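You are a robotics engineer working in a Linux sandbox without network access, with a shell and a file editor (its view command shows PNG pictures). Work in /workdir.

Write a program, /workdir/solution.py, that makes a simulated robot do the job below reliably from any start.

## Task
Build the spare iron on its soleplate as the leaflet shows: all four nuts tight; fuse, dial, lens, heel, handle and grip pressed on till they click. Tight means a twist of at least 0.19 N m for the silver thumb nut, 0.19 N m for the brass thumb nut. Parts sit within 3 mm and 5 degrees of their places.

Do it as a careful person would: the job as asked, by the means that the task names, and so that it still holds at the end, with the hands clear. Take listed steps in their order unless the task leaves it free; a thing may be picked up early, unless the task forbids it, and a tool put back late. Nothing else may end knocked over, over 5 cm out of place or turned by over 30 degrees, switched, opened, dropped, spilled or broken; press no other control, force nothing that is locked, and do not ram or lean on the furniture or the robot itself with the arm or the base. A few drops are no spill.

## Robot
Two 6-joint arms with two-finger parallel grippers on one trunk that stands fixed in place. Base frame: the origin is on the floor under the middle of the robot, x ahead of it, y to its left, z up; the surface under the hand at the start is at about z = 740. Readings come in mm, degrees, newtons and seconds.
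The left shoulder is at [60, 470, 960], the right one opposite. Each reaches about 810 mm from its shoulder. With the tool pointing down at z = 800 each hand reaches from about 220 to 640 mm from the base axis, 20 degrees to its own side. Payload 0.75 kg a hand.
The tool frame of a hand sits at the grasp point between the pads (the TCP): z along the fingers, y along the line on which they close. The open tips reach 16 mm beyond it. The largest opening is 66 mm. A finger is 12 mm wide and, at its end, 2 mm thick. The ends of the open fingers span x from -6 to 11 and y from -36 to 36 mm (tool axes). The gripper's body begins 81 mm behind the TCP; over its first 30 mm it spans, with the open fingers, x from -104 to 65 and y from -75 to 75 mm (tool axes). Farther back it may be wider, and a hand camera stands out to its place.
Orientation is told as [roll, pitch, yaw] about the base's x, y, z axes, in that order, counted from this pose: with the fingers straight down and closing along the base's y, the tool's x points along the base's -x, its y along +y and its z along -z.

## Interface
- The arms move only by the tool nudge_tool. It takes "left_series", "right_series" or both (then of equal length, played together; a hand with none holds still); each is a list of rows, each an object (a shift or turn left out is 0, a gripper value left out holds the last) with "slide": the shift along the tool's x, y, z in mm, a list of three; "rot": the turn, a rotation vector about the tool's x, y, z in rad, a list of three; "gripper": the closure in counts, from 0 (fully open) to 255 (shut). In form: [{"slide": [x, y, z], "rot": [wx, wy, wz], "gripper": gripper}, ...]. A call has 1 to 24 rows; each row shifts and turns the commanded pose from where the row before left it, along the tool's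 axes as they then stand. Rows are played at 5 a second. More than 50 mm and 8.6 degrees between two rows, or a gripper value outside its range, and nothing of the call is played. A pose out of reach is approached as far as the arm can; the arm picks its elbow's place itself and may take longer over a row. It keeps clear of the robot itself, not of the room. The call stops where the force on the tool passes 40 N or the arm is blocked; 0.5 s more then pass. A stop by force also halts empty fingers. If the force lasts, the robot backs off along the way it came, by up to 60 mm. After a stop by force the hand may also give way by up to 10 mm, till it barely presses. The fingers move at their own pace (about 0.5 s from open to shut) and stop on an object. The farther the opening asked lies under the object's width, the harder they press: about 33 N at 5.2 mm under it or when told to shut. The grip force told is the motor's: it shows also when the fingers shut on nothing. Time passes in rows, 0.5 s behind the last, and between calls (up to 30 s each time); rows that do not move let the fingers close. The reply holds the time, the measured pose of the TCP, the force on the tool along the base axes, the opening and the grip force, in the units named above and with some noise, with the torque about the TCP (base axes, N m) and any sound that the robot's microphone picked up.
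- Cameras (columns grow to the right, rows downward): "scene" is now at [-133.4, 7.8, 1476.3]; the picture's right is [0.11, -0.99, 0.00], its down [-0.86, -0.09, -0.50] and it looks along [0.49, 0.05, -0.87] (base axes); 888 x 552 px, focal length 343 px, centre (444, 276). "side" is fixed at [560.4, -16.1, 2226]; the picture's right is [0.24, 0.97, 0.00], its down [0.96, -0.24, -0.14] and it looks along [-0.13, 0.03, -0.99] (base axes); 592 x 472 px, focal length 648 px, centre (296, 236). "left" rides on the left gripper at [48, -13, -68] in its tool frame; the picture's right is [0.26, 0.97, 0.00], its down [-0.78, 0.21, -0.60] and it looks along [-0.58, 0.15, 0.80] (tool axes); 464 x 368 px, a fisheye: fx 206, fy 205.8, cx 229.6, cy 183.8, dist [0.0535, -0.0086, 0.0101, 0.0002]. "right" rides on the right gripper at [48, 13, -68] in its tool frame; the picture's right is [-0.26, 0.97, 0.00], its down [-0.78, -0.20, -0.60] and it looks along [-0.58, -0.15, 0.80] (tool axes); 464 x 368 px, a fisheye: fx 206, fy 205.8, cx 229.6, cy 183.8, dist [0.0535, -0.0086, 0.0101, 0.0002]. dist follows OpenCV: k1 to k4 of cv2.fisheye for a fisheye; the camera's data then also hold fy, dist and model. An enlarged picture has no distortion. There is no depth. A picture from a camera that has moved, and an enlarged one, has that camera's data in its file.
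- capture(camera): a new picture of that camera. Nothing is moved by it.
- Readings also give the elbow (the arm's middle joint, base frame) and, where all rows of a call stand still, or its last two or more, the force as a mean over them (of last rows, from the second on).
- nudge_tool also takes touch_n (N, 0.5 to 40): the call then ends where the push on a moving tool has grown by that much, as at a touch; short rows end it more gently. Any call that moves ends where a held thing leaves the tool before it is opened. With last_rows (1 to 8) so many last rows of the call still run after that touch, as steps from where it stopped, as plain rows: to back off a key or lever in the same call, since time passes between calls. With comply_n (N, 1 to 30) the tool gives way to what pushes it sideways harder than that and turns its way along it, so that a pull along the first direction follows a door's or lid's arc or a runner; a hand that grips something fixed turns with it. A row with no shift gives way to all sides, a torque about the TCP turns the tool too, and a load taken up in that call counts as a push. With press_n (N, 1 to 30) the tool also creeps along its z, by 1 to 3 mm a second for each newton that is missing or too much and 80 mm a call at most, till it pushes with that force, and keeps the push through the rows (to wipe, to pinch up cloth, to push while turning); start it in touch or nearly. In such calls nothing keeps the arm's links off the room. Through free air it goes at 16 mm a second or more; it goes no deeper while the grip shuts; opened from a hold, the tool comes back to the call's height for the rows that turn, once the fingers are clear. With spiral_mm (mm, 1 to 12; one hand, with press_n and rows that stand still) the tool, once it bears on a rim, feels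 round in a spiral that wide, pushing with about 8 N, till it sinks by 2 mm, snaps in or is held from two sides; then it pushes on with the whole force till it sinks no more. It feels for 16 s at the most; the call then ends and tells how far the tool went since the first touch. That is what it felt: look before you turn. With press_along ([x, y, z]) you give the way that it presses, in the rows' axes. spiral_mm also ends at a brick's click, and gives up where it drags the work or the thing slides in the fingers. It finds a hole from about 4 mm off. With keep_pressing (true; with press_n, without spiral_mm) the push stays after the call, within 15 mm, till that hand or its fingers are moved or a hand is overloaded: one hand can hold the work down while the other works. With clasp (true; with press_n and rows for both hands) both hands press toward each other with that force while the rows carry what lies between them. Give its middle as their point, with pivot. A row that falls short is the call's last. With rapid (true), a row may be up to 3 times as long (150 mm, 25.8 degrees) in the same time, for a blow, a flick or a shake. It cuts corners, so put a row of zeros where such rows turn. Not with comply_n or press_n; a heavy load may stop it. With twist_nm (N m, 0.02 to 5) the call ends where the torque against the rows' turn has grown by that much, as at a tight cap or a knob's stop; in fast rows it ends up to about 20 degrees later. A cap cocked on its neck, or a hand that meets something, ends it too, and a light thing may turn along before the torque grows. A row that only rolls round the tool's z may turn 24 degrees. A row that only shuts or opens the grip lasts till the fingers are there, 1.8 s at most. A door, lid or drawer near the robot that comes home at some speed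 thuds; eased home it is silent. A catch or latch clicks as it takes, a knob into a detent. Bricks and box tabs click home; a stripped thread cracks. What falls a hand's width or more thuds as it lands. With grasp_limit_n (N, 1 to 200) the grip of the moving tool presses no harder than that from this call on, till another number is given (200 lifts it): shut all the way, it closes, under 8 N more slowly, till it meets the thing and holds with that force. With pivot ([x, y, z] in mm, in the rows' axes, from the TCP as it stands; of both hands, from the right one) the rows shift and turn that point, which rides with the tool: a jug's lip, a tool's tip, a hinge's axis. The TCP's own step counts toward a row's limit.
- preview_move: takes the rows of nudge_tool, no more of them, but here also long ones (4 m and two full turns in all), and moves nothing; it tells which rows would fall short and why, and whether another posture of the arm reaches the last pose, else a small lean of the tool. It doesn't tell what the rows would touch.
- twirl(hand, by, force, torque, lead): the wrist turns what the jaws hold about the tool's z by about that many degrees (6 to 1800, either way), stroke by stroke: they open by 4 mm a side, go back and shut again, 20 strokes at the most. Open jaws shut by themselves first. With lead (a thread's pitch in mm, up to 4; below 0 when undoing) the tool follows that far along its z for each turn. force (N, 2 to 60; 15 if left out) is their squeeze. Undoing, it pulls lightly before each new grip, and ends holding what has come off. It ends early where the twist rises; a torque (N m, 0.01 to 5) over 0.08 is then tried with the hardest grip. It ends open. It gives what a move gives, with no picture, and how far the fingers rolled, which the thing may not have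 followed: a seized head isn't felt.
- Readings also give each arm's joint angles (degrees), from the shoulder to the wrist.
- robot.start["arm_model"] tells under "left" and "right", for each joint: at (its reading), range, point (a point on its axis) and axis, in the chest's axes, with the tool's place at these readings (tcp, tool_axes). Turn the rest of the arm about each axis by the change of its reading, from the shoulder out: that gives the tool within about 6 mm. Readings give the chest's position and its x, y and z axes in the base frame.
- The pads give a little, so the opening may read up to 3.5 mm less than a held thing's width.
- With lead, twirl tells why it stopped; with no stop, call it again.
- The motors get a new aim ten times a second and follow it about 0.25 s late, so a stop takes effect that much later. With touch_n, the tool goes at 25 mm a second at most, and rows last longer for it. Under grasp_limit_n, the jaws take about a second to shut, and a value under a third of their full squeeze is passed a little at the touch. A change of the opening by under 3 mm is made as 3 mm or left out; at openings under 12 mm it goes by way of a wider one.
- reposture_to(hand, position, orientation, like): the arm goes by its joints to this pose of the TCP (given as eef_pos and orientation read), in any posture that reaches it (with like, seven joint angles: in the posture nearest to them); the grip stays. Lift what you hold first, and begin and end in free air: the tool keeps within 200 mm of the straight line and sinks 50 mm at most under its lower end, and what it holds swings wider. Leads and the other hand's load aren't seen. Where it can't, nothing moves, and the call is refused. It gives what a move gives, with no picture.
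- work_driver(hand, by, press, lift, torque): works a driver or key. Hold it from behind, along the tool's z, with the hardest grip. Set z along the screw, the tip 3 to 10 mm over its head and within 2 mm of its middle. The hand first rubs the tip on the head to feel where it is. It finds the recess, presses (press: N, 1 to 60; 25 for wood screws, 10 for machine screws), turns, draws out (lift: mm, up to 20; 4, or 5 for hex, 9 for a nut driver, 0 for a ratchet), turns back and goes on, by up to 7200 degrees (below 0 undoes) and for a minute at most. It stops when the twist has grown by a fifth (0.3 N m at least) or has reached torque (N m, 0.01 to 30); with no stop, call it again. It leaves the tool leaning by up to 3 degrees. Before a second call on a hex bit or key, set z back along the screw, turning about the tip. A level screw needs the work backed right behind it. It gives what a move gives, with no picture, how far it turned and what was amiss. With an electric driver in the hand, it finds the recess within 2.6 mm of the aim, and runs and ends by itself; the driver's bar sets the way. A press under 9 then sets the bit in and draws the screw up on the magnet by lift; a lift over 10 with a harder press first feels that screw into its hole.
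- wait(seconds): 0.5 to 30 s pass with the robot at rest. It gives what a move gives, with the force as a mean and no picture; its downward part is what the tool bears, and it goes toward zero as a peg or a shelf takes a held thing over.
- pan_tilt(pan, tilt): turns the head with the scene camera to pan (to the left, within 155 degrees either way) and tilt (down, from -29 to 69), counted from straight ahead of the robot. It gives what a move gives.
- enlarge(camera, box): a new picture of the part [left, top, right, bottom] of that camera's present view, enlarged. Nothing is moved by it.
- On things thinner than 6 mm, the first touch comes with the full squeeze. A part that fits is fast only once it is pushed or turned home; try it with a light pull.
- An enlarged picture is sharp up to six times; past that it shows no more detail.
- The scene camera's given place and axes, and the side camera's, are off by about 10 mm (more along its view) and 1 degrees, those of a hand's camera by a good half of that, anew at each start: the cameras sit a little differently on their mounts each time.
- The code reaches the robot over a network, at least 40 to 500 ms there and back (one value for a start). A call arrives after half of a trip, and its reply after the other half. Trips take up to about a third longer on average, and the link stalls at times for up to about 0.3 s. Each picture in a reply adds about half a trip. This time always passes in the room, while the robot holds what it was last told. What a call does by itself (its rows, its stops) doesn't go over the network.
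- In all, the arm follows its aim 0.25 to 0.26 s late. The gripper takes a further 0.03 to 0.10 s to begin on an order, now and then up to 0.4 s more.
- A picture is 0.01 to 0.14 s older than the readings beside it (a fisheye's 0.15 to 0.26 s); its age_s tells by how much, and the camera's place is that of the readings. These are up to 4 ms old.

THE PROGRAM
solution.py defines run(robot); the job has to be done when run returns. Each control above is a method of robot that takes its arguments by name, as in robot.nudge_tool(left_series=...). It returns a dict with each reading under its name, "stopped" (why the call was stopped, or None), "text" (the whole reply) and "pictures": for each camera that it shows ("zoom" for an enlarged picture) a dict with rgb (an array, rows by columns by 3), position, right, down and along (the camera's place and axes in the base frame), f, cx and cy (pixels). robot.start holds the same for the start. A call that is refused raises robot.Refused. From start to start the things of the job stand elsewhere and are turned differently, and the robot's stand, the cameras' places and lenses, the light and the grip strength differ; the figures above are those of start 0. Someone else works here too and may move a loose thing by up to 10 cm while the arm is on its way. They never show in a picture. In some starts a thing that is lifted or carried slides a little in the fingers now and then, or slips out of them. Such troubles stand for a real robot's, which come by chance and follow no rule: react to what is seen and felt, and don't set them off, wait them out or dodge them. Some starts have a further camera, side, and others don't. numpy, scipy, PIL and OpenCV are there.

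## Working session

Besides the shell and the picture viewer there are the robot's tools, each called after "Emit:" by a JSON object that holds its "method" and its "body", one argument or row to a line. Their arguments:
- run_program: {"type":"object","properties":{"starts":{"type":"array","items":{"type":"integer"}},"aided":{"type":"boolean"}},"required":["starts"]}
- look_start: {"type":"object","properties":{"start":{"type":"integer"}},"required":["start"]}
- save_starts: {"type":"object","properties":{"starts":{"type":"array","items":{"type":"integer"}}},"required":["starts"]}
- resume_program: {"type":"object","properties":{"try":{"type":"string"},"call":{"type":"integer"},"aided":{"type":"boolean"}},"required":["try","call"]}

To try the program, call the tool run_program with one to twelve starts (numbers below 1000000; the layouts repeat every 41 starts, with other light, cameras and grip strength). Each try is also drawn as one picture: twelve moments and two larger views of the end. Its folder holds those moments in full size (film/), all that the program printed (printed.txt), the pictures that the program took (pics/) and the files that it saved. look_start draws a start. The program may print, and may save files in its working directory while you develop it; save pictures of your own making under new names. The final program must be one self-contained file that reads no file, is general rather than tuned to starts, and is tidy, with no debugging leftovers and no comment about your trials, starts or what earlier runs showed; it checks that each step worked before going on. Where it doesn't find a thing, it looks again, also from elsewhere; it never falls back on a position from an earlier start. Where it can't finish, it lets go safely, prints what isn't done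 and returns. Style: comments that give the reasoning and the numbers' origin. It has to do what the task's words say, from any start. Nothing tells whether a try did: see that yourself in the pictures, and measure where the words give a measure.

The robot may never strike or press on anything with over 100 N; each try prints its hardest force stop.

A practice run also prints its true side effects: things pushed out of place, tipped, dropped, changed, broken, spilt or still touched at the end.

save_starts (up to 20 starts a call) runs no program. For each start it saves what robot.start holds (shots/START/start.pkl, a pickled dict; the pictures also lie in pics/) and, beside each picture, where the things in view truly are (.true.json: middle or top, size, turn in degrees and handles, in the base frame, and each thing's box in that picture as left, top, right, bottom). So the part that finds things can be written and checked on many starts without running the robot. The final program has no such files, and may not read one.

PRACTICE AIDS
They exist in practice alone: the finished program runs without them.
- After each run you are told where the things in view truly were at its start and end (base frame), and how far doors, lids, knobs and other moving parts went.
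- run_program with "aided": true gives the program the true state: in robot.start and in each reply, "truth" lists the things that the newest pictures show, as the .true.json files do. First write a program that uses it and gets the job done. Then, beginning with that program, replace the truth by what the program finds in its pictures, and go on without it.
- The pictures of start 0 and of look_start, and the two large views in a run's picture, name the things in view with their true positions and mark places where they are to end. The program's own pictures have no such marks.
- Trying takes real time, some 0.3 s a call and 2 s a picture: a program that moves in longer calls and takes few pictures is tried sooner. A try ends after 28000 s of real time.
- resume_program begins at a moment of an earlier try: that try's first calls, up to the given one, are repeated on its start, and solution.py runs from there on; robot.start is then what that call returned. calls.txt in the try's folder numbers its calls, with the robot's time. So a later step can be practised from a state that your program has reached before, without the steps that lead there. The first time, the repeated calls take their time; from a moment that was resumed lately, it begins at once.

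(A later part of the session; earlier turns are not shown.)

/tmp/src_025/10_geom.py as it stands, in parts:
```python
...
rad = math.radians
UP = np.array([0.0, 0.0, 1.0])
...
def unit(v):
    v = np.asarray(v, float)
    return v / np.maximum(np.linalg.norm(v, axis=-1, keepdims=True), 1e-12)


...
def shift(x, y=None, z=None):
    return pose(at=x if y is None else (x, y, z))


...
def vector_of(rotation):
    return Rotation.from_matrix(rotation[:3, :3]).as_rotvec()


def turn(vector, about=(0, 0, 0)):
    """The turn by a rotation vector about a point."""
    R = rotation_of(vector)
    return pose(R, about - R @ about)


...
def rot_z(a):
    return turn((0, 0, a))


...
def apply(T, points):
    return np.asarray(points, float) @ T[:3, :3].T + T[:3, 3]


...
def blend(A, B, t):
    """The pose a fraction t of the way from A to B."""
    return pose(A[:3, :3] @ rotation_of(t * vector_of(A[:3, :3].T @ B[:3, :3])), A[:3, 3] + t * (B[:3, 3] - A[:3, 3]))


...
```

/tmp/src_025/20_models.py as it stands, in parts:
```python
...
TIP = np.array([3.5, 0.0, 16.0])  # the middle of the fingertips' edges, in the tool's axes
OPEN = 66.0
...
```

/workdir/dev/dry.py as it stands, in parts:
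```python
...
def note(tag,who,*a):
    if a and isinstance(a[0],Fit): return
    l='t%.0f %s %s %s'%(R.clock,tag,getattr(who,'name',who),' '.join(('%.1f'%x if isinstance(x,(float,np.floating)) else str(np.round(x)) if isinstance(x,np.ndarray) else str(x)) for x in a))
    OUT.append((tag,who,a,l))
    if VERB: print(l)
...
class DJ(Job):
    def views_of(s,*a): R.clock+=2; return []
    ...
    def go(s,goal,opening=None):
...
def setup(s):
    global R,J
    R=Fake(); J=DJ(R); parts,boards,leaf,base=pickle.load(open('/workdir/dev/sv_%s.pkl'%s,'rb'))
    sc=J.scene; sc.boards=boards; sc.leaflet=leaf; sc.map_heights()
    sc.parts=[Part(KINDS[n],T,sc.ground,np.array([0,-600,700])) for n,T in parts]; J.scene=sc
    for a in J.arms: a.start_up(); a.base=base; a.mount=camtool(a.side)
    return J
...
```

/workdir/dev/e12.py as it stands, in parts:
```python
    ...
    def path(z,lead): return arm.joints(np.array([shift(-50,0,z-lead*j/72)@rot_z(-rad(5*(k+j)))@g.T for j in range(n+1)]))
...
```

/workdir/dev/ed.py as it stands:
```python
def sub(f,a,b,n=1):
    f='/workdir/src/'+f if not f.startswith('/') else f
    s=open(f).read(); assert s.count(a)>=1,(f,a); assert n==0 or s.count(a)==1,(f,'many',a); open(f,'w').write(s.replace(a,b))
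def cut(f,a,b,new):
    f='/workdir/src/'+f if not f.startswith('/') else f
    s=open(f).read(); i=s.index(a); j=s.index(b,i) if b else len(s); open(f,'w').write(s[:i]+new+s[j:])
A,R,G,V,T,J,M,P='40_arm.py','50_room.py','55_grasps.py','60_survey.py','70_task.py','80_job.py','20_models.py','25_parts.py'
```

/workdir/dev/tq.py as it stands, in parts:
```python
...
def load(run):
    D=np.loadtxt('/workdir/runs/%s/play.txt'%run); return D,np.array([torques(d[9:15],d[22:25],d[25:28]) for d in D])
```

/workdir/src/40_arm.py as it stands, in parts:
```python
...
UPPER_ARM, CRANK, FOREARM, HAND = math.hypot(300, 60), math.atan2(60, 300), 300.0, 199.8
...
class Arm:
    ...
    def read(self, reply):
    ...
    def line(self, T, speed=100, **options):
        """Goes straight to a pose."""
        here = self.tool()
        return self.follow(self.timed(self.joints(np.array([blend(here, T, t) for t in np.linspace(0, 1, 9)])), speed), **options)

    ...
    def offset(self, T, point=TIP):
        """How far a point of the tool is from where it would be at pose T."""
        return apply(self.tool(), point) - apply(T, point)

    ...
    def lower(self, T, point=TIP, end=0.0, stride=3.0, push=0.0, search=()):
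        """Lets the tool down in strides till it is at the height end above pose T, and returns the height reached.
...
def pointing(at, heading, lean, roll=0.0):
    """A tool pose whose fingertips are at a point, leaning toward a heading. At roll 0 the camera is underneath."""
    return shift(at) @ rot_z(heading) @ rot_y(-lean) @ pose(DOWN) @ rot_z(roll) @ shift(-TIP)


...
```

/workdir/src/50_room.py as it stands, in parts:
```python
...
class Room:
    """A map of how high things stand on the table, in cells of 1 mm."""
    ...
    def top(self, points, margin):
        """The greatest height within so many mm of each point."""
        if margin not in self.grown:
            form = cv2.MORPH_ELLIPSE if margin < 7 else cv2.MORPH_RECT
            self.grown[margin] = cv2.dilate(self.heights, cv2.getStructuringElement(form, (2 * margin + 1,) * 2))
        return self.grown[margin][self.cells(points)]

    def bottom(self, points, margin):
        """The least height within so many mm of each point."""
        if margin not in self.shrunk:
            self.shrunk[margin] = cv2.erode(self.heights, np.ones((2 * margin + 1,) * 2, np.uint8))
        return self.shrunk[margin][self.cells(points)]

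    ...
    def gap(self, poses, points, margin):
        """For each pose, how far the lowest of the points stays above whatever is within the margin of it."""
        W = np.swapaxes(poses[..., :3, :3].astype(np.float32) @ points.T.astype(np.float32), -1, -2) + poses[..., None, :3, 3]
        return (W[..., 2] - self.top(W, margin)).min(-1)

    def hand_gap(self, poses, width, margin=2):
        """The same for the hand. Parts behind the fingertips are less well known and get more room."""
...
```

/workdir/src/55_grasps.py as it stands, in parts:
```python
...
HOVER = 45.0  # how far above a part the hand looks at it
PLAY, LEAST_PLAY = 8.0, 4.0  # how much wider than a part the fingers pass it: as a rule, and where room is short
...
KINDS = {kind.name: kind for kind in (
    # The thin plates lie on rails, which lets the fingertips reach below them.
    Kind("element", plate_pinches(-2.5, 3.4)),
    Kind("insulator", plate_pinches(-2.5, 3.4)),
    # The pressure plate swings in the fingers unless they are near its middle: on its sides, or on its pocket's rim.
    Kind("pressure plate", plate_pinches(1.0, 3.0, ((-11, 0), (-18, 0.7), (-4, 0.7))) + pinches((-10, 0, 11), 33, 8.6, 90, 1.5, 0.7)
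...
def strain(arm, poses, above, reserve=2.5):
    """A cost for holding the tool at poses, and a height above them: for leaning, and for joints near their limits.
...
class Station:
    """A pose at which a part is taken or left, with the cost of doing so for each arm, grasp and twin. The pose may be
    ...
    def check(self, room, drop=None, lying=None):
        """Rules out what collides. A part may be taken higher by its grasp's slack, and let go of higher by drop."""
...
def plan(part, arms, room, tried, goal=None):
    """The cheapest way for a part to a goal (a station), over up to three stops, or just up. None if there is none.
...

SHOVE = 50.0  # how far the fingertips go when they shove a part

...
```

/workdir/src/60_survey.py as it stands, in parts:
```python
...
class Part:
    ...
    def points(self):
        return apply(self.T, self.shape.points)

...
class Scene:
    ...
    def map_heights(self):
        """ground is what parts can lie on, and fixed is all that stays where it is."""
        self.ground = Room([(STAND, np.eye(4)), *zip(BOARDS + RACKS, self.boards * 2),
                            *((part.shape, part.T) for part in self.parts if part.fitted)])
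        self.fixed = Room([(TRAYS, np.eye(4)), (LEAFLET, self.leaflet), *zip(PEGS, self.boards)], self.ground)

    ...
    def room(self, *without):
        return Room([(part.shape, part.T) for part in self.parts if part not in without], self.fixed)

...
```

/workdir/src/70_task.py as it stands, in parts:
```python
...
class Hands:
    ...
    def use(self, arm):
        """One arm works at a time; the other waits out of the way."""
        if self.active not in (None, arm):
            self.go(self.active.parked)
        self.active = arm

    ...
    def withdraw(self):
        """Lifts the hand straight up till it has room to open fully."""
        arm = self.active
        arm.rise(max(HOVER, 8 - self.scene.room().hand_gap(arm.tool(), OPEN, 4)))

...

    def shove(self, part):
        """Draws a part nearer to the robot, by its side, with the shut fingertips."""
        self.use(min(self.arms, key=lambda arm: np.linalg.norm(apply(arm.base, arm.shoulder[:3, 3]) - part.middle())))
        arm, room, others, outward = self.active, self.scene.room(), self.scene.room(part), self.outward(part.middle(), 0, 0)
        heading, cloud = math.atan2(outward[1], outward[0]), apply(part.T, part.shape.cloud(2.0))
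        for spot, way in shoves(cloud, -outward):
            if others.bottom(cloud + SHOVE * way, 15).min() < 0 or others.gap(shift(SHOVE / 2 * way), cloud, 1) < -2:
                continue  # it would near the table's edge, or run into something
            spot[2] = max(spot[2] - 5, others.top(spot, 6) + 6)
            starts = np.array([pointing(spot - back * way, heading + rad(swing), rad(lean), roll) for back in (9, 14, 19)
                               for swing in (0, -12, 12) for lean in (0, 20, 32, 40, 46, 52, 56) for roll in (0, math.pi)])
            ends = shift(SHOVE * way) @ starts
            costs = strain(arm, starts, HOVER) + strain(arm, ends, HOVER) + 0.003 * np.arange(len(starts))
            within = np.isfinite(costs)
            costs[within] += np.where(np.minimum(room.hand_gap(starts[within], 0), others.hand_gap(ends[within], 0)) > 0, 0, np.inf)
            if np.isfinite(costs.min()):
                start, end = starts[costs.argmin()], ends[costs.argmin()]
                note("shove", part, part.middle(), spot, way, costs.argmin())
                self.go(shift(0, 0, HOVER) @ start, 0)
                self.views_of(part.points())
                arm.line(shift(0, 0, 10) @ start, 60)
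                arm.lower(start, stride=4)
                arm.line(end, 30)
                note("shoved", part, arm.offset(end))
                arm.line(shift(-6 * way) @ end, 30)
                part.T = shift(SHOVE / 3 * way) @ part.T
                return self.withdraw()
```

```bash
cd /workdir; cat dev/note.py dev/plans.py dev/e15.py dev/common.py dev/ed.py; ls dev runs | head -120
```

```text
NOTE={'n':0,'job':None,'f':open('notes.txt','w') if 'start' in os.getcwd() else None}
def overlay(view,items,screens):
    k=200/np.percentile(view.rgb.max(2),97); img=np.clip(view.rgb*max(k,1),0,255).astype(np.uint8)
    for sh,T in items:
        E=Edges(view,sh,T,screens,500)
        for q in np.round(E.p).astype(int): img[q[1],q[0]]=(255,0,255)
    return img
def note(tag,who,*a):
    job=NOTE['job']; arm=job.active
    head='#%d t%.0f %s %s %s'%(job.robot.n,arm.reply['clock'] if arm else 0,arm.side[0] if arm else '-',tag,getattr(who,'name',who))
    if a and isinstance(a[0],Fit):
        f,views=a[0],a[1]; shape=a[2] if len(a)>2 else who.shape; NOTE['n']+=1
        txt='[%d] sup %.2f n%d step %s %s'%(NOTE['n'],f.support,f.count,f.step[:3].round(1),np.degrees(f.step[3:]).round(1))
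        img=overlay(views[0],[(shape,f.T)],[arm.blinds()] if arm else [])
        cv2.putText(img,'%d %s'%(NOTE['n'],tag),(4,14),0,.5,(255,0,0),1)
        os.makedirs('fits',exist_ok=True); cv2.imwrite('fits/%03d.jpg'%NOTE['n'],img[...,::-1],[1,92])
    else: txt=' '.join(('%.1f'%x if isinstance(x,(float,np.floating)) else str(np.round(x,1)) if isinstance(x,np.ndarray) else str(x)) for x in a)
    NOTE['f'].write(head+' '+txt+'\n'); NOTE['f'].flush()
E,I,P,S,B,T,SP,F,SK,H,BR,HE,L,D,HA,G='element','insulator','pressure plate','silver nut','terminal block','thermostat','spacer','fuse','skirt','hood','brass nut','heel','lens','dial','handle','grip'
LIMIT=1550
LATE=[E,I,P,B,T,F,SK,H,HE,L,D,HA,G]; NUTS=[E,I,P,S,S,SP,SP,SK,H,BR,BR]
PLANS={None:LATE,2:NUTS,35:NUTS,21:NUTS}
import fcntl,traceback,resource,contextlib
@contextlib.contextmanager
def slot(n=3):
    f=open('/tmp/slot%d.lock'%(os.getpid()%n),'w'); fcntl.flock(f,fcntl.LOCK_EX)
    try: yield
    finally: f.close()
_find=Search.find
def find_locked(s,kinds):
    with slot(): return _find(s,kinds)
Search.find=find_locked
class Late(Exception): pass
_play=Arm.play; PLAY_LOG=open('play.txt','w') if START>=0 else None
def play_logged(s,aims,opening=None,**k):
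    try: return _play(s,aims,opening,**k)
    finally:
        PLAY_LOG.write(' '.join(['%d %d %d'%(s.robot.n,s.way,len(aims))]+['%.5f'%x for x in (*aims[-1],*s.q,*s.moving,s.load,*s.reply[s.side+'_force'],*s.reply[s.side+'_torque'],s.width)])+'\n'); PLAY_LOG.flush()
Arm.play=play_logged
def run(robot):
    robot=Spy(robot); job=Job(robot); NOTE['job']=job
    plan_=PLANS.get(START,PLANS.get(None)); t0=time.process_time(); res=[]
    _do=job.do; count={}
    def do(step):
        if not count:
            for f in plan_ or ():
                if callable(f): f(job)
        count[step.name]=count.get(step.name,0)+1
        if plan_ is not None and count[step.name]>plan_.count(step.name): return
        c0=job.arms[0].reply['clock']; c0=max(a.reply['clock'] for a in job.arms); note('STEP',step)
        try: _do(step); ok='ok'
        except Trouble as e:
            ok='FAIL'; note('FAILED',step,e)
            if plan_ is None: raise
            job.recover(step,e)
        finally: res.append('%s:%s%.0f'%(step.name[:5],'' if step.done else 'FAIL',max(a.reply['clock'] for a in job.arms)-c0))
    job.do=do
    _note=Spy.note
    def tick(r):
        _note(robot,r)
        if r.get('clock',0)>LIMIT and not NOTE.get('late'): NOTE['late']=1; raise Late()
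    robot.note=tick
    for stage in (job.build,job.finish):
        try: stage()
        except (Trouble,robot.Refused,Late) as e: print('Stopped',repr(e)[:150]); note('STOP','',repr(e))
        except Exception as e: print('CRASH',repr(e)[:150]); note('CRASH','',traceback.format_exc())
    print(' '.join(res),'cpu %.0f mem %d'%(time.process_time()-t0,resource.getrusage(0).ru_maxrss/1024))
import os,pickle,time
np.set_printoptions(suppress=True,precision=2,linewidth=200)
START=int(os.getcwd().split('start')[-1]) if 'start' in os.getcwd() else -1
LOG=[]
def keep(tag,v,**k):
    ok,buf=cv2.imencode('.png',v.rgb)
    LOG.append(dict(tag=tag,png=buf,T=v.T.copy(),f=v.f,centre=v.centre,dist=v.dist,gains=v.gains,q=getattr(v,'q',None),**k))
def save():
    pickle.dump(LOG,open('log.pkl','wb'))
class Spy:
    def __init__(s,robot):
        s.r=robot; s.start=robot.start; s.Refused=robot.Refused; s.f=open('spy.txt','w'); s.n=0; s.truth={}; s.note(robot.start)
    def note(s,r):
        t=r.get('truth')
        if t:
            for x in (t if isinstance(t,list) else t.get('things',[])): s.truth[(x['name'],tuple(x['centre']))]=x
    def __getattr__(s,name):
        def call(**k):
            r=getattr(s.r,name)(**k); s.n+=1; s.note(r)
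            s.f.write('#%d %s %s\n'%(s.n,name,{a:(len(b) if a.endswith('series') else b) for a,b in k.items()}))
            if name not in('capture','enlarge'): s.f.write('   '+' | '.join(l for l in r['text'].splitlines() if not l.startswith(('chest','head pan')) and not any(w in l for w in('_elbow','_orientation','_eef_pos')))[:900]+'\n')
            s.f.flush(); return r
        return call
def sub(f,a,b,n=1):
    f='/workdir/src/'+f if not f.startswith('/') else f
    s=open(f).read(); assert s.count(a)>=1,(f,a); assert n==0 or s.count(a)==1,(f,'many',a); open(f,'w').write(s.replace(a,b))
def cut(f,a,b,new):
    f='/workdir/src/'+f if not f.startswith('/') else f
    s=open(f).read(); i=s.index(a); j=s.index(b,i) if b else len(s); open(f,'w').write(s[:i]+new+s[j:])
A,R,G,V,T,J,M,P='40_arm.py','50_room.py','55_grasps.py','60_survey.py','70_task.py','80_job.py','20_models.py','25_parts.py'
dev:
a1.py
a10.py
a11.py
a12.py
a13.py
a14.py
a15.py
a2.py
a3.py
a4.py
a5.py
a6.py
a7.py
a8.py
a9.py
b1.py
b2.py
b3.py
b4.py
b5.py
b6.py
b7.py
b8.py
b9.py
base0.py
benchP.pkl
c1.py
c2.py
c3.py
c4.py
c5.py
cam005.pkl
ckpt.py
common.py
d1.py
d2.py
d3.py
d4.py
d5.py
d6.py
d7.py
drift.py
dry.py
dv.py
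e1.py
e10.py
e11.py
e12.py
e13.py
e14.py
e15.py
e2.py
e3.py
e4.py
e5.py
e6.py
e7.py
e8.py
e9.py
ed.py
edit1.py
edit2.py
edit3.py
edit4.py
edit5.py
edit6.py
edit7.py
edit8.py
edit9.py
f1.py
f2.py
fingerP.pkl
fits.py
g5.py
g6.py
hm.py
kin0.py
lift.py
mf.py
mnt.py
mnt2.py
mnt3.py
mnt4.py
note.py
parts.pkl
plans.py
plans_024.py
rough.py
shv.py
sp.py
src_024
start0_parts.pkl
stub.py
sv_0.pkl
sv_1.pkl
sv_10.pkl
sv_11.pkl
sv_12.pkl
sv_13.pkl
sv_14.pkl
sv_15.pkl
sv_16.pkl
sv_17.pkl
sv_18.pkl
sv_19.pkl
sv_2.pkl
sv_20.pkl
sv_21.pkl
sv_22.pkl
sv_23.pkl
sv_24.pkl
sv_25.pkl
sv_26.pkl
sv_27.pkl
sv_28.pkl
sv_29.pkl
sv_3.pkl
sv_30.pkl
sv_31.pkl
```

```bash
cd /workdir; sed -n 1,328p src/30_vision.py | sed -n '150,328p'; cat dev/shv.py; cat dev/dv.py | head -30
```

```text
            out[near] = hidden(P[near], apply(D, screen.triangles), 0.7)
    return out


class Edges:
    """Points spread over the edges that a view should show of a shape at pose T.

    X holds them in the shape's axes and p in pixels. The normals lie in the picture and point out of an outline.
    """

    def __init__(self, view, shape, T, screens=(), count=300):
        self.view = view
        C = inv(view.T) @ T
        toward = unit(inv(C)[:3, 3] - shape.ends.mean(1))
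        facing = np.einsum("ijk,ik->ij", shape.normals, toward)
        outline = facing[:, 0] * facing[:, 1] < 0
        chosen = np.nonzero(outline | shape.sharp & (facing.max(1) > 0))[0]
        ends = shape.ends[chosen]
        # Long edges are cut up, so that the spacing is even in the picture.
        pieces = np.ceil(np.linalg.norm(ends[:, 1] - ends[:, 0], axis=1) / 8 + 1e-6).astype(int)
        edge = np.repeat(np.arange(len(ends)), pieces)
        step = (ends[edge, 1] - ends[edge, 0]) / pieces[edge, None]
        first = ends[edge, 0] + step * (np.arange(len(edge)) - np.repeat(np.cumsum(pieces) - pieces, pieces))[:, None]
        A, B = apply(C, first), apply(C, first + step)
        a, b = view.pixels(A), view.pixels(B)
        length = np.linalg.norm(b - a, axis=1) * (view.inside(a) | view.inside(b)) * (np.minimum(A[:, 2], B[:, 2]) > 5)
        length = np.minimum(length, view.size.max())
        total = np.cumsum(length)
        n = int(min(count, length.sum() / 2))
        along = (np.arange(n) + 0.5) * length.sum() / max(n, 1)
        k = np.searchsorted(total, along)
        X = first[k] + step[k] * (1 - (total[k] - along) / length[k])[:, None]
        P = apply(C, X)
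        keep = view.inside(view.pixels(P))
        keep[keep] = ~screened(view, P[keep], [(shape, T), *screens])
        k, self.X = k[keep], X[keep]
        edge = chosen[edge[k]]
        self.outline, self.paints = outline[edge], shape.paints[edge]
        self.p = view.pixels(P[keep])
        tangents = unit(step[k])
        tangents[(np.cross(toward[edge], tangents) * shape.normals[edge].sum(1)).sum(1) < 0] *= -1
        t = unit(view.pixels(apply(C, self.X + 0.05 * tangents)) - self.p)
        self.normals = np.column_stack([t[:, 1], -t[:, 0]])

    def __len__(self):
        return len(self.X)

    def scan(self, reach):
        """Finds the picture's edges within reach pixels along each normal, and rates them."""
        s = np.arange(-reach - 3, reach + 4, dtype=np.float32)
        lines = self.p[:, None, :] + s[None, :, None] * self.normals[:, None, :]
        side = 1.5 * np.column_stack([-self.normals[:, 1], self.normals[:, 0]])[:, None, :]
        left, mid, right = (self.view.colours(lines + k * side) for k in (-1, 0, 1))
        profile = (left + mid + right) / 3
        slope = np.sqrt((((profile[:, 3:-1] - profile[:, 1:-3]) / 2) ** 2).mean(2))
        crossing = np.sqrt((((right - left)[:, 3:-3] / 3) ** 2).mean(2))  # an edge that runs another way
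        before, here, after = slope[:, :-2], slope[:, 1:-1], slope[:, 2:]
        crest = (here >= before) & (here > after) & (crossing < 0.6 * here + 0.3)
        self.offsets = s[3:-3] + 0.5 * (after - before) / np.maximum(2 * here - before - after, 1e-6) * crest
        # The camera's sharpening draws a faint second edge beside a strong one.
        strongest = cv2.dilate(np.ascontiguousarray(here, np.float32), np.ones((1, 7), np.uint8))
        worth = edge_worth(here, profile[:, 3:-3].mean(2)) * np.minimum(2 * here / (strongest + 1e-6), 1) ** 2
        # An outline has the shape's paint on its inner side, a crease on either.
        like = likeness(profile, self.paints[:, None, :].astype(np.float32))
        inner, outer = np.maximum(like[:, :-6], like[:, 1:-5]), np.maximum(like[:, 6:], like[:, 5:-1])
        suits = np.where(self.outline[:, None], inner, np.maximum(inner, outer))
        self.worth = crest * worth * (0.1 + 0.9 * suits)
        if self.view.novel is not None:
            self.worth *= cv2.remap(self.view.novel, lines[:, 3:-3].astype(np.float32), None, cv2.INTER_NEAREST)
        return self

    def match(self, T, width):
        """With the shape moved to T, each point's offset to its likeliest edge, and the weight of that match."""
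        moved = ((self.view.project(apply(T, self.X)) - self.p) * self.normals).sum(1)
        gaps = self.offsets - moved[:, None]
        weights = self.worth / (1 + (gaps / width) ** 2) ** 2
        rows, best = np.arange(len(self)), weights.argmax(1)
        return gaps[rows, best], weights[rows, best]

    def slopes(self, T, about, normals=None):
        """Pixels moved along the normals per mm of shift and per radian of turn about a point (world axes)."""
        W = apply(T, self.X)
        p = self.view.project(W + 0.01 * np.vstack([np.zeros(3), np.eye(3)])[:, None, :])
        g = ((p[1:] - p[0]) * (self.normals if normals is None else normals)).sum(2).T / 0.01
        return np.hstack([g, np.cross(W - about, g)])

    def best_shifts(self, reach, blur=1.5, stride=1, keep=1):
        """The shifts in the picture, up to reach pixels, that lay the points best on edges, as (score, shift)."""
        edges = self.view.edge_map(blur, stride)
        r, n = int(reach / stride) + 1, self.normals
        twice = np.column_stack([n[:, 0] ** 2 - n[:, 1] ** 2, 2 * n[:, 0] * n[:, 1]]).astype(np.float32)
        size = np.array(edges.shape[1::-1])
        cells = np.clip(np.round(self.p / stride).astype(int), 0, size - 1)
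        low, high = cells.min(0), cells.max(0) + 1
        stencil = np.zeros((*(high - low)[::-1], 2), np.float32)
        np.add.at(stencil, (cells[:, 1] - low[1], cells[:, 0] - low[0]), twice)
        a, b = np.maximum(low - r, 0), np.minimum(high + r, size)
        area = cv2.copyMakeBorder(np.ascontiguousarray(edges[a[1]:b[1], a[0]:b[0]]), a[1] - low[1] + r,
                                  high[1] + r - b[1], a[0] - low[0] + r, high[0] + r - b[0], cv2.BORDER_CONSTANT)
        score = cv2.matchTemplate(area, stencil, cv2.TM_CCORR) / len(self)
        found = []
        for _ in range(keep):
            y, x = np.unravel_index(score.argmax(), score.shape)
            found.append((float(score[y, x]), np.array([x - r, y - r], float) * stride))
            cv2.circle(score, (int(x), int(y)), int(3 * blur / stride) + 2, -1.0, -1)
        return found


def nudged(T, step, about):
    return shift(step[:3]) @ turn(step[3:], about) @ T


def doubt(shifts, turns, axes=None):
    """The covariance of a pose from its spreads (mm, degrees) along and about the given axes, else the world's."""
    spreads = np.concatenate([np.broadcast_to(shifts, 3), np.radians(np.broadcast_to(turns, 3))])
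    A = np.kron(np.eye(2), np.eye(3) if axes is None else axes[:3, :3]) * spreads
    return A @ A.T


class Fit:
    """A fitted pose T, with the share of the model's edges that the picture bears out, the number of points looked at,
    the step from the prior pose and the information that the picture gave (shift of the shape's middle, turn)."""

    def __init__(self, T, support=0.0, count=0, step=np.zeros(6), information=np.zeros((6, 6)), surprise=0.0):
        self.T, self.support, self.count = T, support, count
        self.step, self.information, self.surprise = step, information, surprise
        self.evidence = 0.0  # from the part's spots, if they were looked for
        # Each point that is borne out speaks for the pose, each one that is not against it.
        self.merit = (support - 0.2) * min(count, 400) ** 0.5 - 0.04 * surprise


def fit(views, shape, T, covariance, screens=(), reaches=(8, 4, 3), count=300, prior=None):
    """Moves a shape till its edges lie on those of the pictures. The covariance (about the shape's middle) says how
    far it is likely to be from the prior pose, which is the first guess unless given."""
    prior = T if prior is None else prior
    stiffness = np.linalg.inv(covariance)

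    def off_prior():
        return np.concatenate([apply(T, shape.middle) - apply(prior, shape.middle), vector_of(T @ inv(prior))])

    for reach in reaches:
        looks = [edges.scan(reach) for edges in (Edges(view, shape, T, screens, count) for view in views) if len(edges)]
        if not looks:
            return Fit(T)
        slopes = [edges.slopes(T, apply(T, shape.middle)) for edges in looks]
        for width in np.geomspace(reach * 0.8, max(reach * 0.3, 1.0), 4):
            H, b = np.zeros((6, 6)), np.zeros(6)
            for edges, J in zip(looks, slopes):
                gap, weight = edges.match(T, width)
                weight = weight * 0.25 / max(width / 2, 1) ** 2  # neighbours share their errors: four count as one
                H += J.T @ (J * weight[:, None])
                b += J.T @ (gap * weight)
            T = nudged(T, np.linalg.solve(H + stiffness, b - stiffness @ off_prior()), apply(T, shape.middle))
    weights = np.concatenate([edges.match(T, 2.5)[1] for edges in looks])
    step = off_prior()
    return Fit(T, float(weights.mean()), len(weights), step, H, float(step @ stiffness @ step))


def locate(views, shape, T, covariance, screens=(), tries=6, enough=0.55, count=300):
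    """Like fit, for a pose too uncertain to be fitted at once: the outline is first slid over the first picture, from
    the prior pose and then from poses drawn from its covariance, till one fit is good enough."""
    view, middle, draws = views[0], apply(T, shape.middle), np.random.default_rng(0)
    best = fit(views, shape, T, covariance, screens, count=count)
    for attempt in range(tries):
        if best.support >= enough and best.surprise < 20:
            break
        guess = nudged(T, draws.multivariate_normal(np.zeros(6), covariance), middle) if attempt else T
        edges = Edges(view, shape, guess, screens, count)
        if len(edges) < 12:
            continue
        about = apply(guess, shape.middle)
        J = np.array([edges.slopes(guess, about, axis).mean(0) for axis in np.eye(2)])
        spread = J @ covariance @ J.T
        reach = min(3.5 * math.sqrt(np.trace(spread)) + 3, 160)
        for _, slid in edges.best_shifts(reach, *((3.0, 2) if reach > 30 else (1.5, 1)), keep=2):
            start = nudged(guess, covariance @ J.T @ np.linalg.solve(spread + 0.01 * np.eye(2), slid), about)
            found = fit(views, shape, start, covariance, screens, (12, 7, 4, 3), count, prior=T)
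            best = max(best, found, key=lambda candidate: candidate.merit)
    return best
src=open('/workdir/dev/dry.py').read().split("if __name__")[0]; exec(src)
VERB=1
for s in sys.argv[1:]:
    J=setup(s)
    for st in J.steps[:14]:
        p=[p for p in J.scene.parts if p.kind is st.kind and not p.fitted][0]; p.T=st.home; p.fitted=True
    J.scene.map_heights(); p=[p for p in J.scene.parts if p.name=='heel'][0]; t0=time.time(); J.shove(p); print(time.time()-t0)
# dev helpers: loads src/*.py up to a given prefix
import glob,os,pickle,json,sys,time
def _load(upto='99'):
    for f in sorted(glob.glob('/workdir/src/*.py')):
        if os.path.basename(f)[:2]<=upto: exec(compile(open(f).read(),f,'exec'),globals())
_load(os.environ.get('UPTO','99'))
from PIL import Image
np.set_printoptions(suppress=True,precision=2,linewidth=200)
sys.path.insert(0,'/workdir')
from mont import mont
def loadpic(path):
    d=json.load(open(path[:-4]+'.json')); d['rgb']=np.array(Image.open(path).convert('RGB')); return d
def draw(view,items,screens=(),scale=1,img=None,count=1500,color=(255,0,255)):
    if img is None: img=cv2.resize(view.rgb,None,fx=scale,fy=scale,interpolation=cv2.INTER_CUBIC)
    for k,(sh,T) in enumerate(items):
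        E=Edges(view,sh,T,list(screens)+[it for j,it in enumerate(items) if j!=k],count)
        if not len(E): continue
        p=(E.p+0.5)*scale-0.5
        for q in np.round(p).astype(int):
            if 0<=q[0]<img.shape[1] and 0<=q[1]<img.shape[0]: img[q[1],q[0]]=color
    return img
def rectify(views,x0,x1,y0,y1,z,res=4,T=np.eye(4),grid=10):
    # top view in frame T: columns +x, rows -y
    xs=x0+(np.arange(int((x1-x0)*res))+.5)/res; ys=y1-(np.arange(int((y1-y0)*res))+.5)/res
    X,Y=np.meshgrid(xs,ys); P=apply(T,np.dstack([X,Y,np.full_like(X,z)]))
    out=np.zeros((*X.shape,3),np.uint8)
    for v in views:
        p=v.project(P).astype(np.float32); ok=v.inside(p,0)
        out[ok]=cv2.remap(v.rgb,p,None,cv2.INTER_CUBIC)[ok]
    if grid:
```

```bash
cd /workdir; grep -h "shove" runs/026_start7/notes.txt runs/026_start11/notes.txt | head -20; python3 - <<'E'
import pickle
s=pickle.load(open('shots/7/start.pkl','rb')) if __import__('os').path.exists('shots/7/start.pkl') else None
import json,glob
f=glob.glob('shots/7/*/*scene*.true.json')+glob.glob('shots/7/*scene*.true.json'); print(f)
t=json.load(open(f[0])); print(str(t)[:900])
E
```

```text
#414 t459 r shove heel [296.8 249.   15.2] [271.4 223.1  18.2] [ 1.  -0.1  0. ] 66
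#422 t474 r shoved heel [-0.9 -2.8 -4.5]
#437 t497 r shove heel [319.3 256.5  15.7] [303.5 230.4  25.3] [1.  0.1 0. ] 6
#445 t514 r shoved heel [ 0.6 -1.9 -3.6]
#460 t536 r shove heel [354.7 268.9  16.3] [318.2 266.5  46.1] [ 1. -0.  0.] 80
#471 t555 r shoved heel [ 0.5 -2.2 -3.9]
#485 t575 r shove heel [383.8 281.7  16. ] [399.9 307.6  76. ] [-0. -1.  0.] 26
#492 t590 r shoved heel [ 1.9 -1.1 -4.5]
#506 t611 r shove heel [382.4 281.5  15.5] [398.5 307.7  76. ] [-0. -1.  0.] 26
#514 t626 r shoved heel [ 0.7 -0.3 -4.2]
#528 t646 r shove heel [384.  281.9  16.1] [398.  307.6  76. ] [-0. -1.  0.] 26
#536 t660 r shoved heel [ 1.3 -1.2 -4.5]
#550 t680 r shove heel [383.3 281.8  16.1] [397.3 307.5  76. ] [-0. -1.  0.] 26
#557 t695 r shoved heel [ 2.  -1.9 -4.9]
#585 t737 r shove heel [383.5 281.1  15.4] [394.  307.2  76. ] [-0. -1.  0.] 41
#594 t758 r shoved heel [ 0.7 -0.9 -4.3]
#608 t777 r shove heel [384.  281.5  16. ] [400.1 307.3  76. ] [-0. -1.  0.] 26
#616 t792 r shoved heel [ 2.2  0.3 -4.1]
#630 t812 r shove heel [383.9 281.   15.9] [399.9 306.8  76. ] [-0. -1.  0.] 26
#637 t825 r shoved heel [ 0.1 -0.7 -4.7]
['shots/7/pics/000_scene.true.json']
{'time_s': 0.0, 'things': [{'name': 'brown heating element', 'centre': [389.0, 505.0, 758.0], 'size': [137.0, 56.0, 4.0], 'yaw': -87.0, 'tilt': 0, 'foot_top_z': [756.0, 760.0], 'box': [265, 255, 316, 273]}, {'name': 'white insulating plate', 'centre': [477.0, 511.0, 758.0], 'size': [137.0, 56.0, 4.0], 'yaw': -87.0, 'tilt': 0, 'foot_top_z': [756.0, 760.0], 'box': [276, 233, 325, 248]}, {'name': 'black pressure plate', 'centre': [532.0, 537.0, 761.0], 'size': [137.0, 56.0, 14.0], 'yaw': 99.0, 'tilt': 14, 'foot_top_z': [746.0, 777.0], 'box': [278, 216, 324, 234]}, {'name': 'white spacer', 'centre': [329.0, 396.0, 756.0], 'size': [16.0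, 16.0, 17.0], 'yaw': 101.0, 'tilt': 0, 'foot_top_z': [748.0, 765.0], 'box': [319, 281, 327, 290]}, {'name': 'white spacer', 'centre': [311.0, 310.0, 756.0], 'size': [16.0, 16.0, 17.0], 'yaw': -81.0, 'tilt': 0, 'foot_top_z': [748.0, 765.0], 'box': [348, 290, 35
```

```bash
cd /workdir; cp -r src /tmp/src_026; python3 - <<'E'
exec(open('dev/ed.py').read())
cut(G,'SHOVE = 50.0',None,'''SHOVE = 40.0  # how far the fingertips push a part when they shove it


def shoves(cloud):
    """Spots on a part (given as points), level directions in which to push there, and how that moves the part.
    A finger slips on a side that it meets at over 28 degrees, and a push off the middle mostly turns the part."""
    middle, inertia = cloud.mean(0), cloud[:, :2].var(0).sum()
    for angle in np.radians(range(0, 360, 10)):
        way = rot_z(angle)[:3, 0]
        along, lanes = (cloud - middle) @ way, np.rint((cloud - middle) @ np.cross(UP, way) / 5)
        firsts = [np.where(lanes == lane, along, np.inf).argmin() for lane in np.unique(lanes)]
        for before, k, after in zip(firsts, firsts[1:], firsts[2:]):
            if max(abs(along[[before, after]] - along[k])) < 5 * math.tan(rad(28)) + 0.5:
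                move = np.eye(4)
                for _ in range(3):
                    across = np.cross(UP, move[:3, :3] @ (cloud[k] - middle))
                    drift = np.linalg.solve(np.eye(3) + np.outer(across, across) / inertia, way * SHOVE / 3)
                    move = shift(drift) @ turn(UP * (across @ drift) / inertia, apply(move, middle)) @ move
                yield cloud[k], way, move


def plan_shove(part, arm, room, others):
    """The hand's poses at the start and end of the shove that best brings a part within reach, and the part's move."""
    shoulder, cloud = apply(arm.base, arm.shoulder[:3, 3]), apply(part.T, part.shape.cloud(2.0))
    poses = np.array([part.T @ twin @ grasp.T for grasp in part.kind.grasps for twin in part.kind.twins])
    wrists = (poses @ (0, 0, -HAND, 1))[-poses[:, 2, 2] > 0.45, :3]
    heading = math.atan2(*(part.middle() - shoulder)[1::-1])

    def stretch(move):
        """How far the arm has to stretch for the nearer grasps, and to get behind the part for a further shove."""
        return (np.percentile(np.linalg.norm(apply(move, wrists) - shoulder, axis=1), 10)
                + np.linalg.norm(apply(move, part.middle()) - shoulder))

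    for spot, way, move in sorted(shoves(cloud), key=lambda option: stretch(option[2])):
        tip, moved = np.append(spot[:2], max(spot[2] - 5, others.top(spot, 6) + 6)), apply(move, cloud)
        if stretch(move) > stretch(np.eye(4)):
            break
        if tip[2] > spot[2] + 4 or others.bottom(moved, 15).min() < 0 or others.gap(np.eye(4), moved, 1) < -2:
            continue  # the fingers would pass over it, or it would near the table's edge or run into something
        backs = np.array([9, 14, 19])
        starts = np.array([[pointing(tip - back * way, heading + rad(swing), rad(lean), roll) for swing in (0, -12, 12)
                            for lean in (0, 20, 32, 40, 46, 52, 56) for roll in (0, math.pi)] for back in backs])
        ends = np.array([shift((back + SHOVE) * way) for back in backs])[:, None] @ starts
        starts, ends = starts.reshape(-1, 4, 4), ends.reshape(-1, 4, 4)
        costs = strain(arm, starts, HOVER) + strain(arm, ends, HOVER) + 0.003 * np.arange(len(starts))
        for k in np.argsort(costs)[:np.isfinite(costs).sum()]:
            if min(room.hand_gap(starts[k], 0), others.hand_gap(ends[k], 0)) > 0:
                return starts[k], ends[k], move
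    return None
''')
cut(T,'    def shove(self, part):',None,'''    def shove(self, part):
        """Draws a part nearer to the robot, or turns it, by its side, with the shut fingertips."""
        self.use(min(self.arms, key=lambda arm: np.linalg.norm(apply(arm.base, arm.shoulder[:3, 3]) - part.middle())))
        arm, found = self.active, plan_shove(part, self.active, self.scene.room(), self.scene.room(part))
        if found is not None:
            start, end, move = found
            note("shove", part, part.middle(), apply(start, TIP), apply(end, TIP), apply(move, part.middle()), np.degrees(vector_of(move)[2]))
            self.go(shift(0, 0, HOVER) @ start, 0)
            self.views_of(part.points())
            arm.line(shift(0, 0, 10) @ start, 60)
            arm.lower(start, stride=4)
            arm.line(end, 30)
            note("shoved", part, arm.offset(end))
            arm.line(blend(end, start, 0.15), 30)
            part.T = move @ part.T
            self.withdraw()
''')
E
cat > dev/shv.py <<'E'
src=open('/workdir/dev/dry.py').read().split("if __name__")[0]; exec(src)
VERB=1
for s in sys.argv[1:]:
    J=setup(s)
    for st in J.steps[:14]:
        p=[p for p in J.scene.parts if p.kind is st.kind and not p.fitted][0]; p.T=st.home; p.fitted=True
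    J.scene.map_heights(); p=[p for p in J.scene.parts if p.name=='heel'][0]; st=J.steps[14]
    arm=J.arms[1]; sh=apply(arm.base,arm.shoulder[:3,3])
    for k in range(8):
        t0=time.time()
        goal=Station(st.kind,st.home,J.arms,st.over+14).check(J.scene.room(p),st.drop)
        r=plan(p,J.arms,J.scene.room(p),[],goal)
        print(s,'heel',p.middle(),'dist %.0f'%np.hypot(*(p.middle()-sh)[:2]),'top dir',p.T[:3,2],'radial',unit((p.middle()-sh)*(1,1,0)),'route',r and r.cost)
        if r: break
        f=plan_shove(p,arm,J.scene.room(),J.scene.room(p))
        if f is None: print('no shove'); break
        print('   ',apply(f[0],TIP),apply(f[1],TIP),'turn %.0f'%np.degrees(vector_of(f[2])[2]),'%.1fs'%(time.time()-t0)); p.T=f[2]@p.T
E
export OMP_NUM_THREADS=1 OPENBLAS_NUM_THREADS=1; python3 dev/shv.py 7 11
```

```text
7 heel [296.62 251.03  16.57] dist 739 top dir [-0.4   0.75  0.53] radial [-0.43  0.9  -0.  ] route None
    [256.99 234.05  27.09] [307.73 252.52  27.09] turn -12 2.0s
7 heel [336.41 258.9   16.57] dist 730 top dir [-0.23  0.82  0.53] radial [-0.38  0.92 -0.  ] route None
    [368.34 286.76  33.49] [326.98 252.05  33.49] turn 14 1.8s
7 heel [310.78 228.33  16.57] dist 712 top dir [-0.42  0.74  0.53] radial [-0.43  0.9  -0.  ] route 16.236232066697905
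11 heel [297.12 274.61  16.75] dist 747 top dir [0.13 0.85 0.51] radial [-0.08  1.   -0.  ] route None
    [340.47 271.05  26.67] [286.47 271.05  26.67] turn 10 1.8s
11 heel [256.79 269.29  16.75] dist 746 top dir [-0.02  0.86  0.51] radial [-0.14  0.99 -0.  ] route None
no shove
```

```bash
cd /workdir; python3 - <<'E'
exec(open('dev/ed.py').read())
sub(G,'''    poses = np.array([part.T @ twin @ grasp.T for grasp in part.kind.grasps for twin in part.kind.twins])
''','''    poses = np.array([part.T @ twin @ grasp.T for grasp in part.kind.grasps if grasp.cost < 3 for twin in part.kind.twins])
''')
sub(G,'''    wrists = (poses @ (0, 0, -HAND, 1))[-poses[:, 2, 2] > 0.45, :3]
''','''    # The lugs of grasps from below don't count.
    wrists = (poses @ (0, 0, -HAND, 1))[-poses[:, 2, 2] > 0.45, :3]
''')
E
python3 - <<'E'
exec(open('/workdir/dev/dv.py').read())
k=KINDS['heel']
for r in k.rests:
    print([ (round(g.cost,1),g.width,np.round((r@g.T)[:3,2],2).tolist(),np.round(apply(r@g.T,TIP),0).tolist()) for g in k.grasps[::2] if -(r@g.T)[2,2]>0.45])
E
```

```text
[(0.0, 36, [-0.84, 0.0, -0.55], [0.0, 0.0, 11.0]), (0.0, 36, [-0.73, 0.0, -0.68], [1.0, 0.0, 11.0]), (0.0, 36, [-0.6, 0.0, -0.8], [2.0, 0.0, 11.0]), (0.0, 36, [-0.5, 0.0, -0.87], [3.0, 0.0, 11.0]), (0.0, 36, [-0.39, 0.0, -0.92], [3.0, 0.0, 12.0]), (0.0, 36, [-0.27, 0.0, -0.96], [3.0, 0.0, 12.0]), (0.0, 36, [-0.15, 0.0, -0.99], [4.0, 0.0, 13.0]), (0.0, 36, [-0.03, 0.0, -1.0], [4.0, 0.0, 13.0]), (1.0, 6.6, [-0.69, -0.56, -0.45], [16.0, -4.0, 47.0]), (1.0, 6.6, [-0.75, -0.45, -0.49], [16.0, -3.0, 47.0]), (1.0, 6.6, [-0.79, -0.34, -0.51], [15.0, -2.0, 47.0]), (1.0, 6.6, [-0.82, -0.17, -0.54], [15.0, -1.0, 47.0]), (1.0, 6.6, [-0.84, 0.0, -0.55], [15.0, 0.0, 47.0]), (1.0, 6.6, [-0.82, 0.17, -0.54], [15.0, 1.0, 47.0]), (1.0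, 6.6, [-0.79, 0.34, -0.51], [15.0, 2.0, 47.0]), (1.0, 6.6, [-0.75, 0.45, -0.49], [16.0, 3.0, 47.0]), (1.0, 6.6, [-0.69, 0.56, -0.45], [16.0, 4.0, 47.0]), (9, 53, [0.26, 0.0, -0.97], [16.0, 0.0, 38.0]), (9, 53, [0.39, 0.0, -0.92], [18.0, 0.0, 38.0]), (9, 53, [0.52, 0.0, -0.86], [19.0, 0.0, 39.0]), (9, 53, [0.63, 0.0, -0.78], [20.0, 0.0, 39.0]), (9, 53, [0.73, 0.0, -0.68], [21.0, 0.0, 40.0]), (9, 53, [0.82, 0.0, -0.57], [21.0, 0.0, 41.0]), (9, 53, [0.89, 0.0, -0.45], [22.0, 0.0, 42.0])]
[(0.0, 36, [0.57, 0.0, -0.82], [-5.0, 0.0, 26.0]), (0.0, 36, [0.67, 0.0, -0.74], [-5.0, 0.0, 26.0]), (0.0, 36, [0.75, 0.0, -0.66], [-4.0, 0.0, 25.0]), (0.0, 36, [0.83, 0.0, -0.56], [-4.0, 0.0, 25.0]), (0.0, 36, [0.89, 0.0, -0.45], [-3.0, 0.0, 25.0]), (9, 53, [-0.72, 0.0, -0.69], [-38.0, 0.0, -3.0]), (9, 53, [-0.62, 0.0, -0.79], [-38.0, 0.0, -4.0]), (9, 53, [-0.5, 0.0, -0.87], [-36.0, 0.0, -4.0]), (9, 53, [-0.37, 0.0, -0.93], [-35.0, 0.0, -5.0]), (9, 53, [-0.24, 0.0, -0.97], [-34.0, 0.0, -5.0]), (9, 53, [-0.1, 0.0, -0.99], [-33.0, 0.0, -6.0]), (9, 53, [0.03, 0.0, -1.0], [-32.0, 0.0, -6.0]), (9, 53, [0.17, 0.0, -0.98], [-30.0, 0.0, -6.0]), (9, 53, [0.31, 0.0, -0.95], [-29.0, 0.0, -5.0])]
```

```bash
cd /workdir; python3 - <<'E'
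exec(open('dev/ed.py').read())
cut(G,'    poses = np.array([part.T @ twin @ grasp.T for grasp in part.kind.grasps if grasp.cost < 3','    for spot, way, move in sorted(','''    heading, itself = math.atan2(*(part.middle() - shoulder)[1::-1]), Room([(part.shape, part.T)])
    holds = [(part.T @ twin @ grasp.T, grasp) for grasp in part.kind.grasps for twin in part.kind.twins]
    wrists = np.array([[*apply(T, (0, 0, -HAND)), math.exp(-grasp.cost)] for T, grasp in holds if -T[2, 2] > 0.45
                       and itself.hand_gap(T @ shift(0, 0, -grasp.slide), min(grasp.width + PLAY, OPEN), 0) > -3]
                      + [[*part.middle(), 1e-6]])

    def stretch(move):
        """How far the wrist is from the shoulder, on average over the better grasps, and the part itself."""
        return (np.average(np.linalg.norm(apply(move, wrists[:, :3]) - shoulder, axis=1), weights=wrists[:, 3])
                + np.linalg.norm(apply(move, part.middle()) - shoulder))

''')
E
export OMP_NUM_THREADS=1 OPENBLAS_NUM_THREADS=1; python3 dev/shv.py 7 11
```

```text
7 heel [296.62 251.03  16.57] dist 739 top dir [-0.4   0.75  0.53] radial [-0.43  0.9  -0.  ] route None
    [254.13 217.27  11.18] [309.58 197.1   11.18] turn 33 1.7s
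7 heel [309.35 246.31  16.57] dist 729 top dir [-0.74  0.41  0.53] radial [-0.42  0.91 -0.  ] route None
    [300.52 199.37  12.45] [348.78 207.88  12.45] turn 34 1.3s
7 heel [323.6  247.99  16.57] dist 725 top dir [-0.85 -0.07  0.53] radial [-0.4   0.92 -0.  ] route None
    [276.6  240.4   47.61] [327.34 221.93  47.61] turn 23 1.2s
7 heel [354.82 247.08  16.57] dist 712 top dir [-0.75 -0.39  0.53] radial [-0.37  0.93 -0.  ] route 11.788998682925913
11 heel [297.12 274.61  16.75] dist 747 top dir [0.13 0.85 0.51] radial [-0.08  1.   -0.  ] route None
    [340.29 251.66  12.47] [302.75 220.16  12.47] turn -33 1.1s
11 heel [286.33 265.54  16.75] dist 739 top dir [0.57 0.64 0.51] radial [-0.1  1.  -0. ] route None
    [306.39 213.19   7.93] [258.13 204.68   7.93] turn -32 1.1s
11 heel [277.18 258.78  16.75] dist 733 top dir [0.83 0.23 0.51] radial [-0.11  0.99 -0.  ] route None
no shove
```

```bash
cd /workdir; cat > /tmp/dbg.py <<'E'
exec(open('/workdir/dev/shv.py').read())
room,others=J.scene.room(),J.scene.room(p); cloud=apply(p.T,p.shape.cloud(2.0)); heading=math.atan2(*(p.middle()-sh)[1::-1])
for spot,way,move in shoves(cloud):
    turn_=np.degrees(vector_of(move)[2]); d=np.linalg.norm(apply(move,p.middle())-sh)-np.linalg.norm(p.middle()-sh)
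    if d<-8 or turn_<-15 and d<10:
        moved=apply(move,cloud); tip=np.append(spot[:2],max(spot[2]-5,others.top(spot,6)+6))
        st=np.array([pointing(tip-9*way,heading+rad(s),rad(l),r) for s in (0,-12,12) for l in (0,20,32,40,46,52,56) for r in (0,math.pi)])
        c=strain(arm,st,HOVER); ok=np.isfinite(c)
        print(spot.round(0),way[:2],'turn %.0f d %.0f'%(turn_,d),'tipdist %.0f'%np.hypot(*(tip-9*way-sh)[:2]),'tipz %.0f'%tip[2],'gap %.0f'%others.gap(np.eye(4),moved,1),ok.sum(),ok.any() and room.hand_gap(st[ok],0).max().round(0))
E
export OMP_NUM_THREADS=1 OPENBLAS_NUM_THREADS=1; python3 /tmp/dbg.py 11 | tail -n +7 | awk 'NR%2' | head -40
```

```text
[224. 262.   7.] [1. 0.] turn -6 d -9 tipdist 746 tipz 6 gap 0 0 False
[221. 272.   7.] [1. 0.] turn -13 d -15 tipdist 756 tipz 6 gap 0 0 False
[218. 283.   6.] [1. 0.] turn -17 d -19 tipdist 767 tipz 6 gap 0 0 False
[223. 264.   7.] [0.98 0.17] turn -14 d -9 tipdist 746 tipz 6 gap 0 0 False
[220. 274.   7.] [0.98 0.17] turn -20 d -14 tipdist 756 tipz 6 gap 0 0 False
[217. 285.   6.] [0.98 0.17] turn -22 d -17 tipdist 767 tipz 6 gap 0 0 False
[223. 264.   7.] [0.94 0.34] turn -20 d -8 tipdist 745 tipz 6 gap 0 0 False
[220. 274.   7.] [0.94 0.34] turn -25 d -11 tipdist 755 tipz 6 gap 0 0 False
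[217. 285.   6.] [0.94 0.34] turn -26 d -13 tipdist 766 tipz 6 gap 0 0 False
[225. 258.   7.] [0.87 0.5 ] turn -22 d -3 tipdist 737 tipz 6 gap 0 0 False
[222. 268.   7.] [0.87 0.5 ] turn -27 d -7 tipdist 747 tipz 6 gap 0 0 False
[219. 278.   6.] [0.87 0.5 ] turn -29 d -8 tipdist 757 tipz 6 gap 0 0 False
[228. 248.   7.] [0.77 0.64] turn -20 d 5 tipdist 725 tipz 6 gap -68 11 -0.0
[225. 258.   7.] [0.77 0.64] turn -27 d -1 tipdist 735 tipz 6 gap -68 1 -40.0
[222. 268.   7.] [0.77 0.64] turn -30 d -4 tipdist 746 tipz 6 gap -68 0 False
[219. 280.   6.] [0.77 0.64] turn -30 d -4 tipdist 758 tipz 6 gap -68 0 False
[265. 213.  17.] [-0.87  0.5 ] turn -32 d 10 tipdist 683 tipz 12 gap -68 23 9.0
[272. 219.  22.] [-0.94  0.34] turn -33 d 8 tipdist 690 tipz 17 gap -68 23 14.0
[309. 278.  52.] [-0.94 -0.34] turn 5 d -11 tipdist 751 tipz 47 gap -107 7 -7.0
[307. 283.  52.] [-0.87 -0.5 ] turn 2 d -16 tipdist 758 tipz 47 gap -104 1 -11.0
[309. 275.  52.] [-0.87 -0.5 ] turn -4 d -12 tipdist 750 tipz 47 gap -119 7 -7.0
[313. 261.  52.] [-0.87 -0.5 ] turn -16 d -5 tipdist 735 tipz 47 gap -146 14 7.0
[307. 283.  52.] [-0.77 -0.64] turn -5 d -18 tipdist 759 tipz 47 gap -110 0 False
[309. 275.  52.] [-0.77 -0.64] turn -11 d -14 tipdist 752 tipz 47 gap -124 7 -8.0
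[312. 264.  52.] [-0.77 -0.64] turn -19 d -9 tipdist 740 tipz 47 gap -140 13 -1.0
[258. 289.  25.] [-0.64 -0.77] turn 32 d -15 tipdist 772 tipz 20 gap -50 0 False
[304. 285.  51.] [-0.64 -0.77] turn -9 d -21 tipdist 762 tipz 46 gap -108 0 False
[238. 292.  13.] [-0.5  -0.87] turn 32 d -8 tipdist 778 tipz 8 gap -45 0 False
[249. 291.  20.] [-0.5  -0.87] turn 32 d -15 tipdist 775 tipz 15 gap -42 0 False
[259. 289.  27.] [-0.5  -0.87] turn 27 d -22 tipdist 772 tipz 22 gap -44 0 False
[269. 288.  31.] [-0.5  -0.87] turn 18 d -28 tipdist 770 tipz 26 gap -48 0 False
[300. 287.  49.] [-0.5  -0.87] turn -12 d -25 tipdist 766 tipz 44 gap -104 0 False
[234. 293.  12.] [-0.34 -0.94] turn 31 d -12 tipdist 780 tipz 7 gap 0 0 False
[243. 291.  16.] [-0.34 -0.94] turn 30 d -17 tipdist 778 tipz 11 gap 0 0 False
[254. 290.  23.] [-0.34 -0.94] turn 26 d -24 tipdist 774 tipz 18 gap 0 0 False
[263. 289.  28.] [-0.34 -0.94] turn 18 d -30 tipdist 772 tipz 23 gap -38 0 False
[275. 287.  34.] [-0.34 -0.94] turn 4 d -34 tipdist 769 tipz 29 gap -60 0 False
[286. 287.  40.] [-0.34 -0.94] turn -9 d -32 tipdist 768 tipz 35 gap 0 0 False
[296. 287.  46.] [-0.34 -0.94] turn -16 d -28 tipdist 767 tipz 41 gap -39 0 False
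[302. 286.  50.] [-0.34 -0.94] turn -20 d -24 tipdist 766 tipz 45 gap -43 0 False
```

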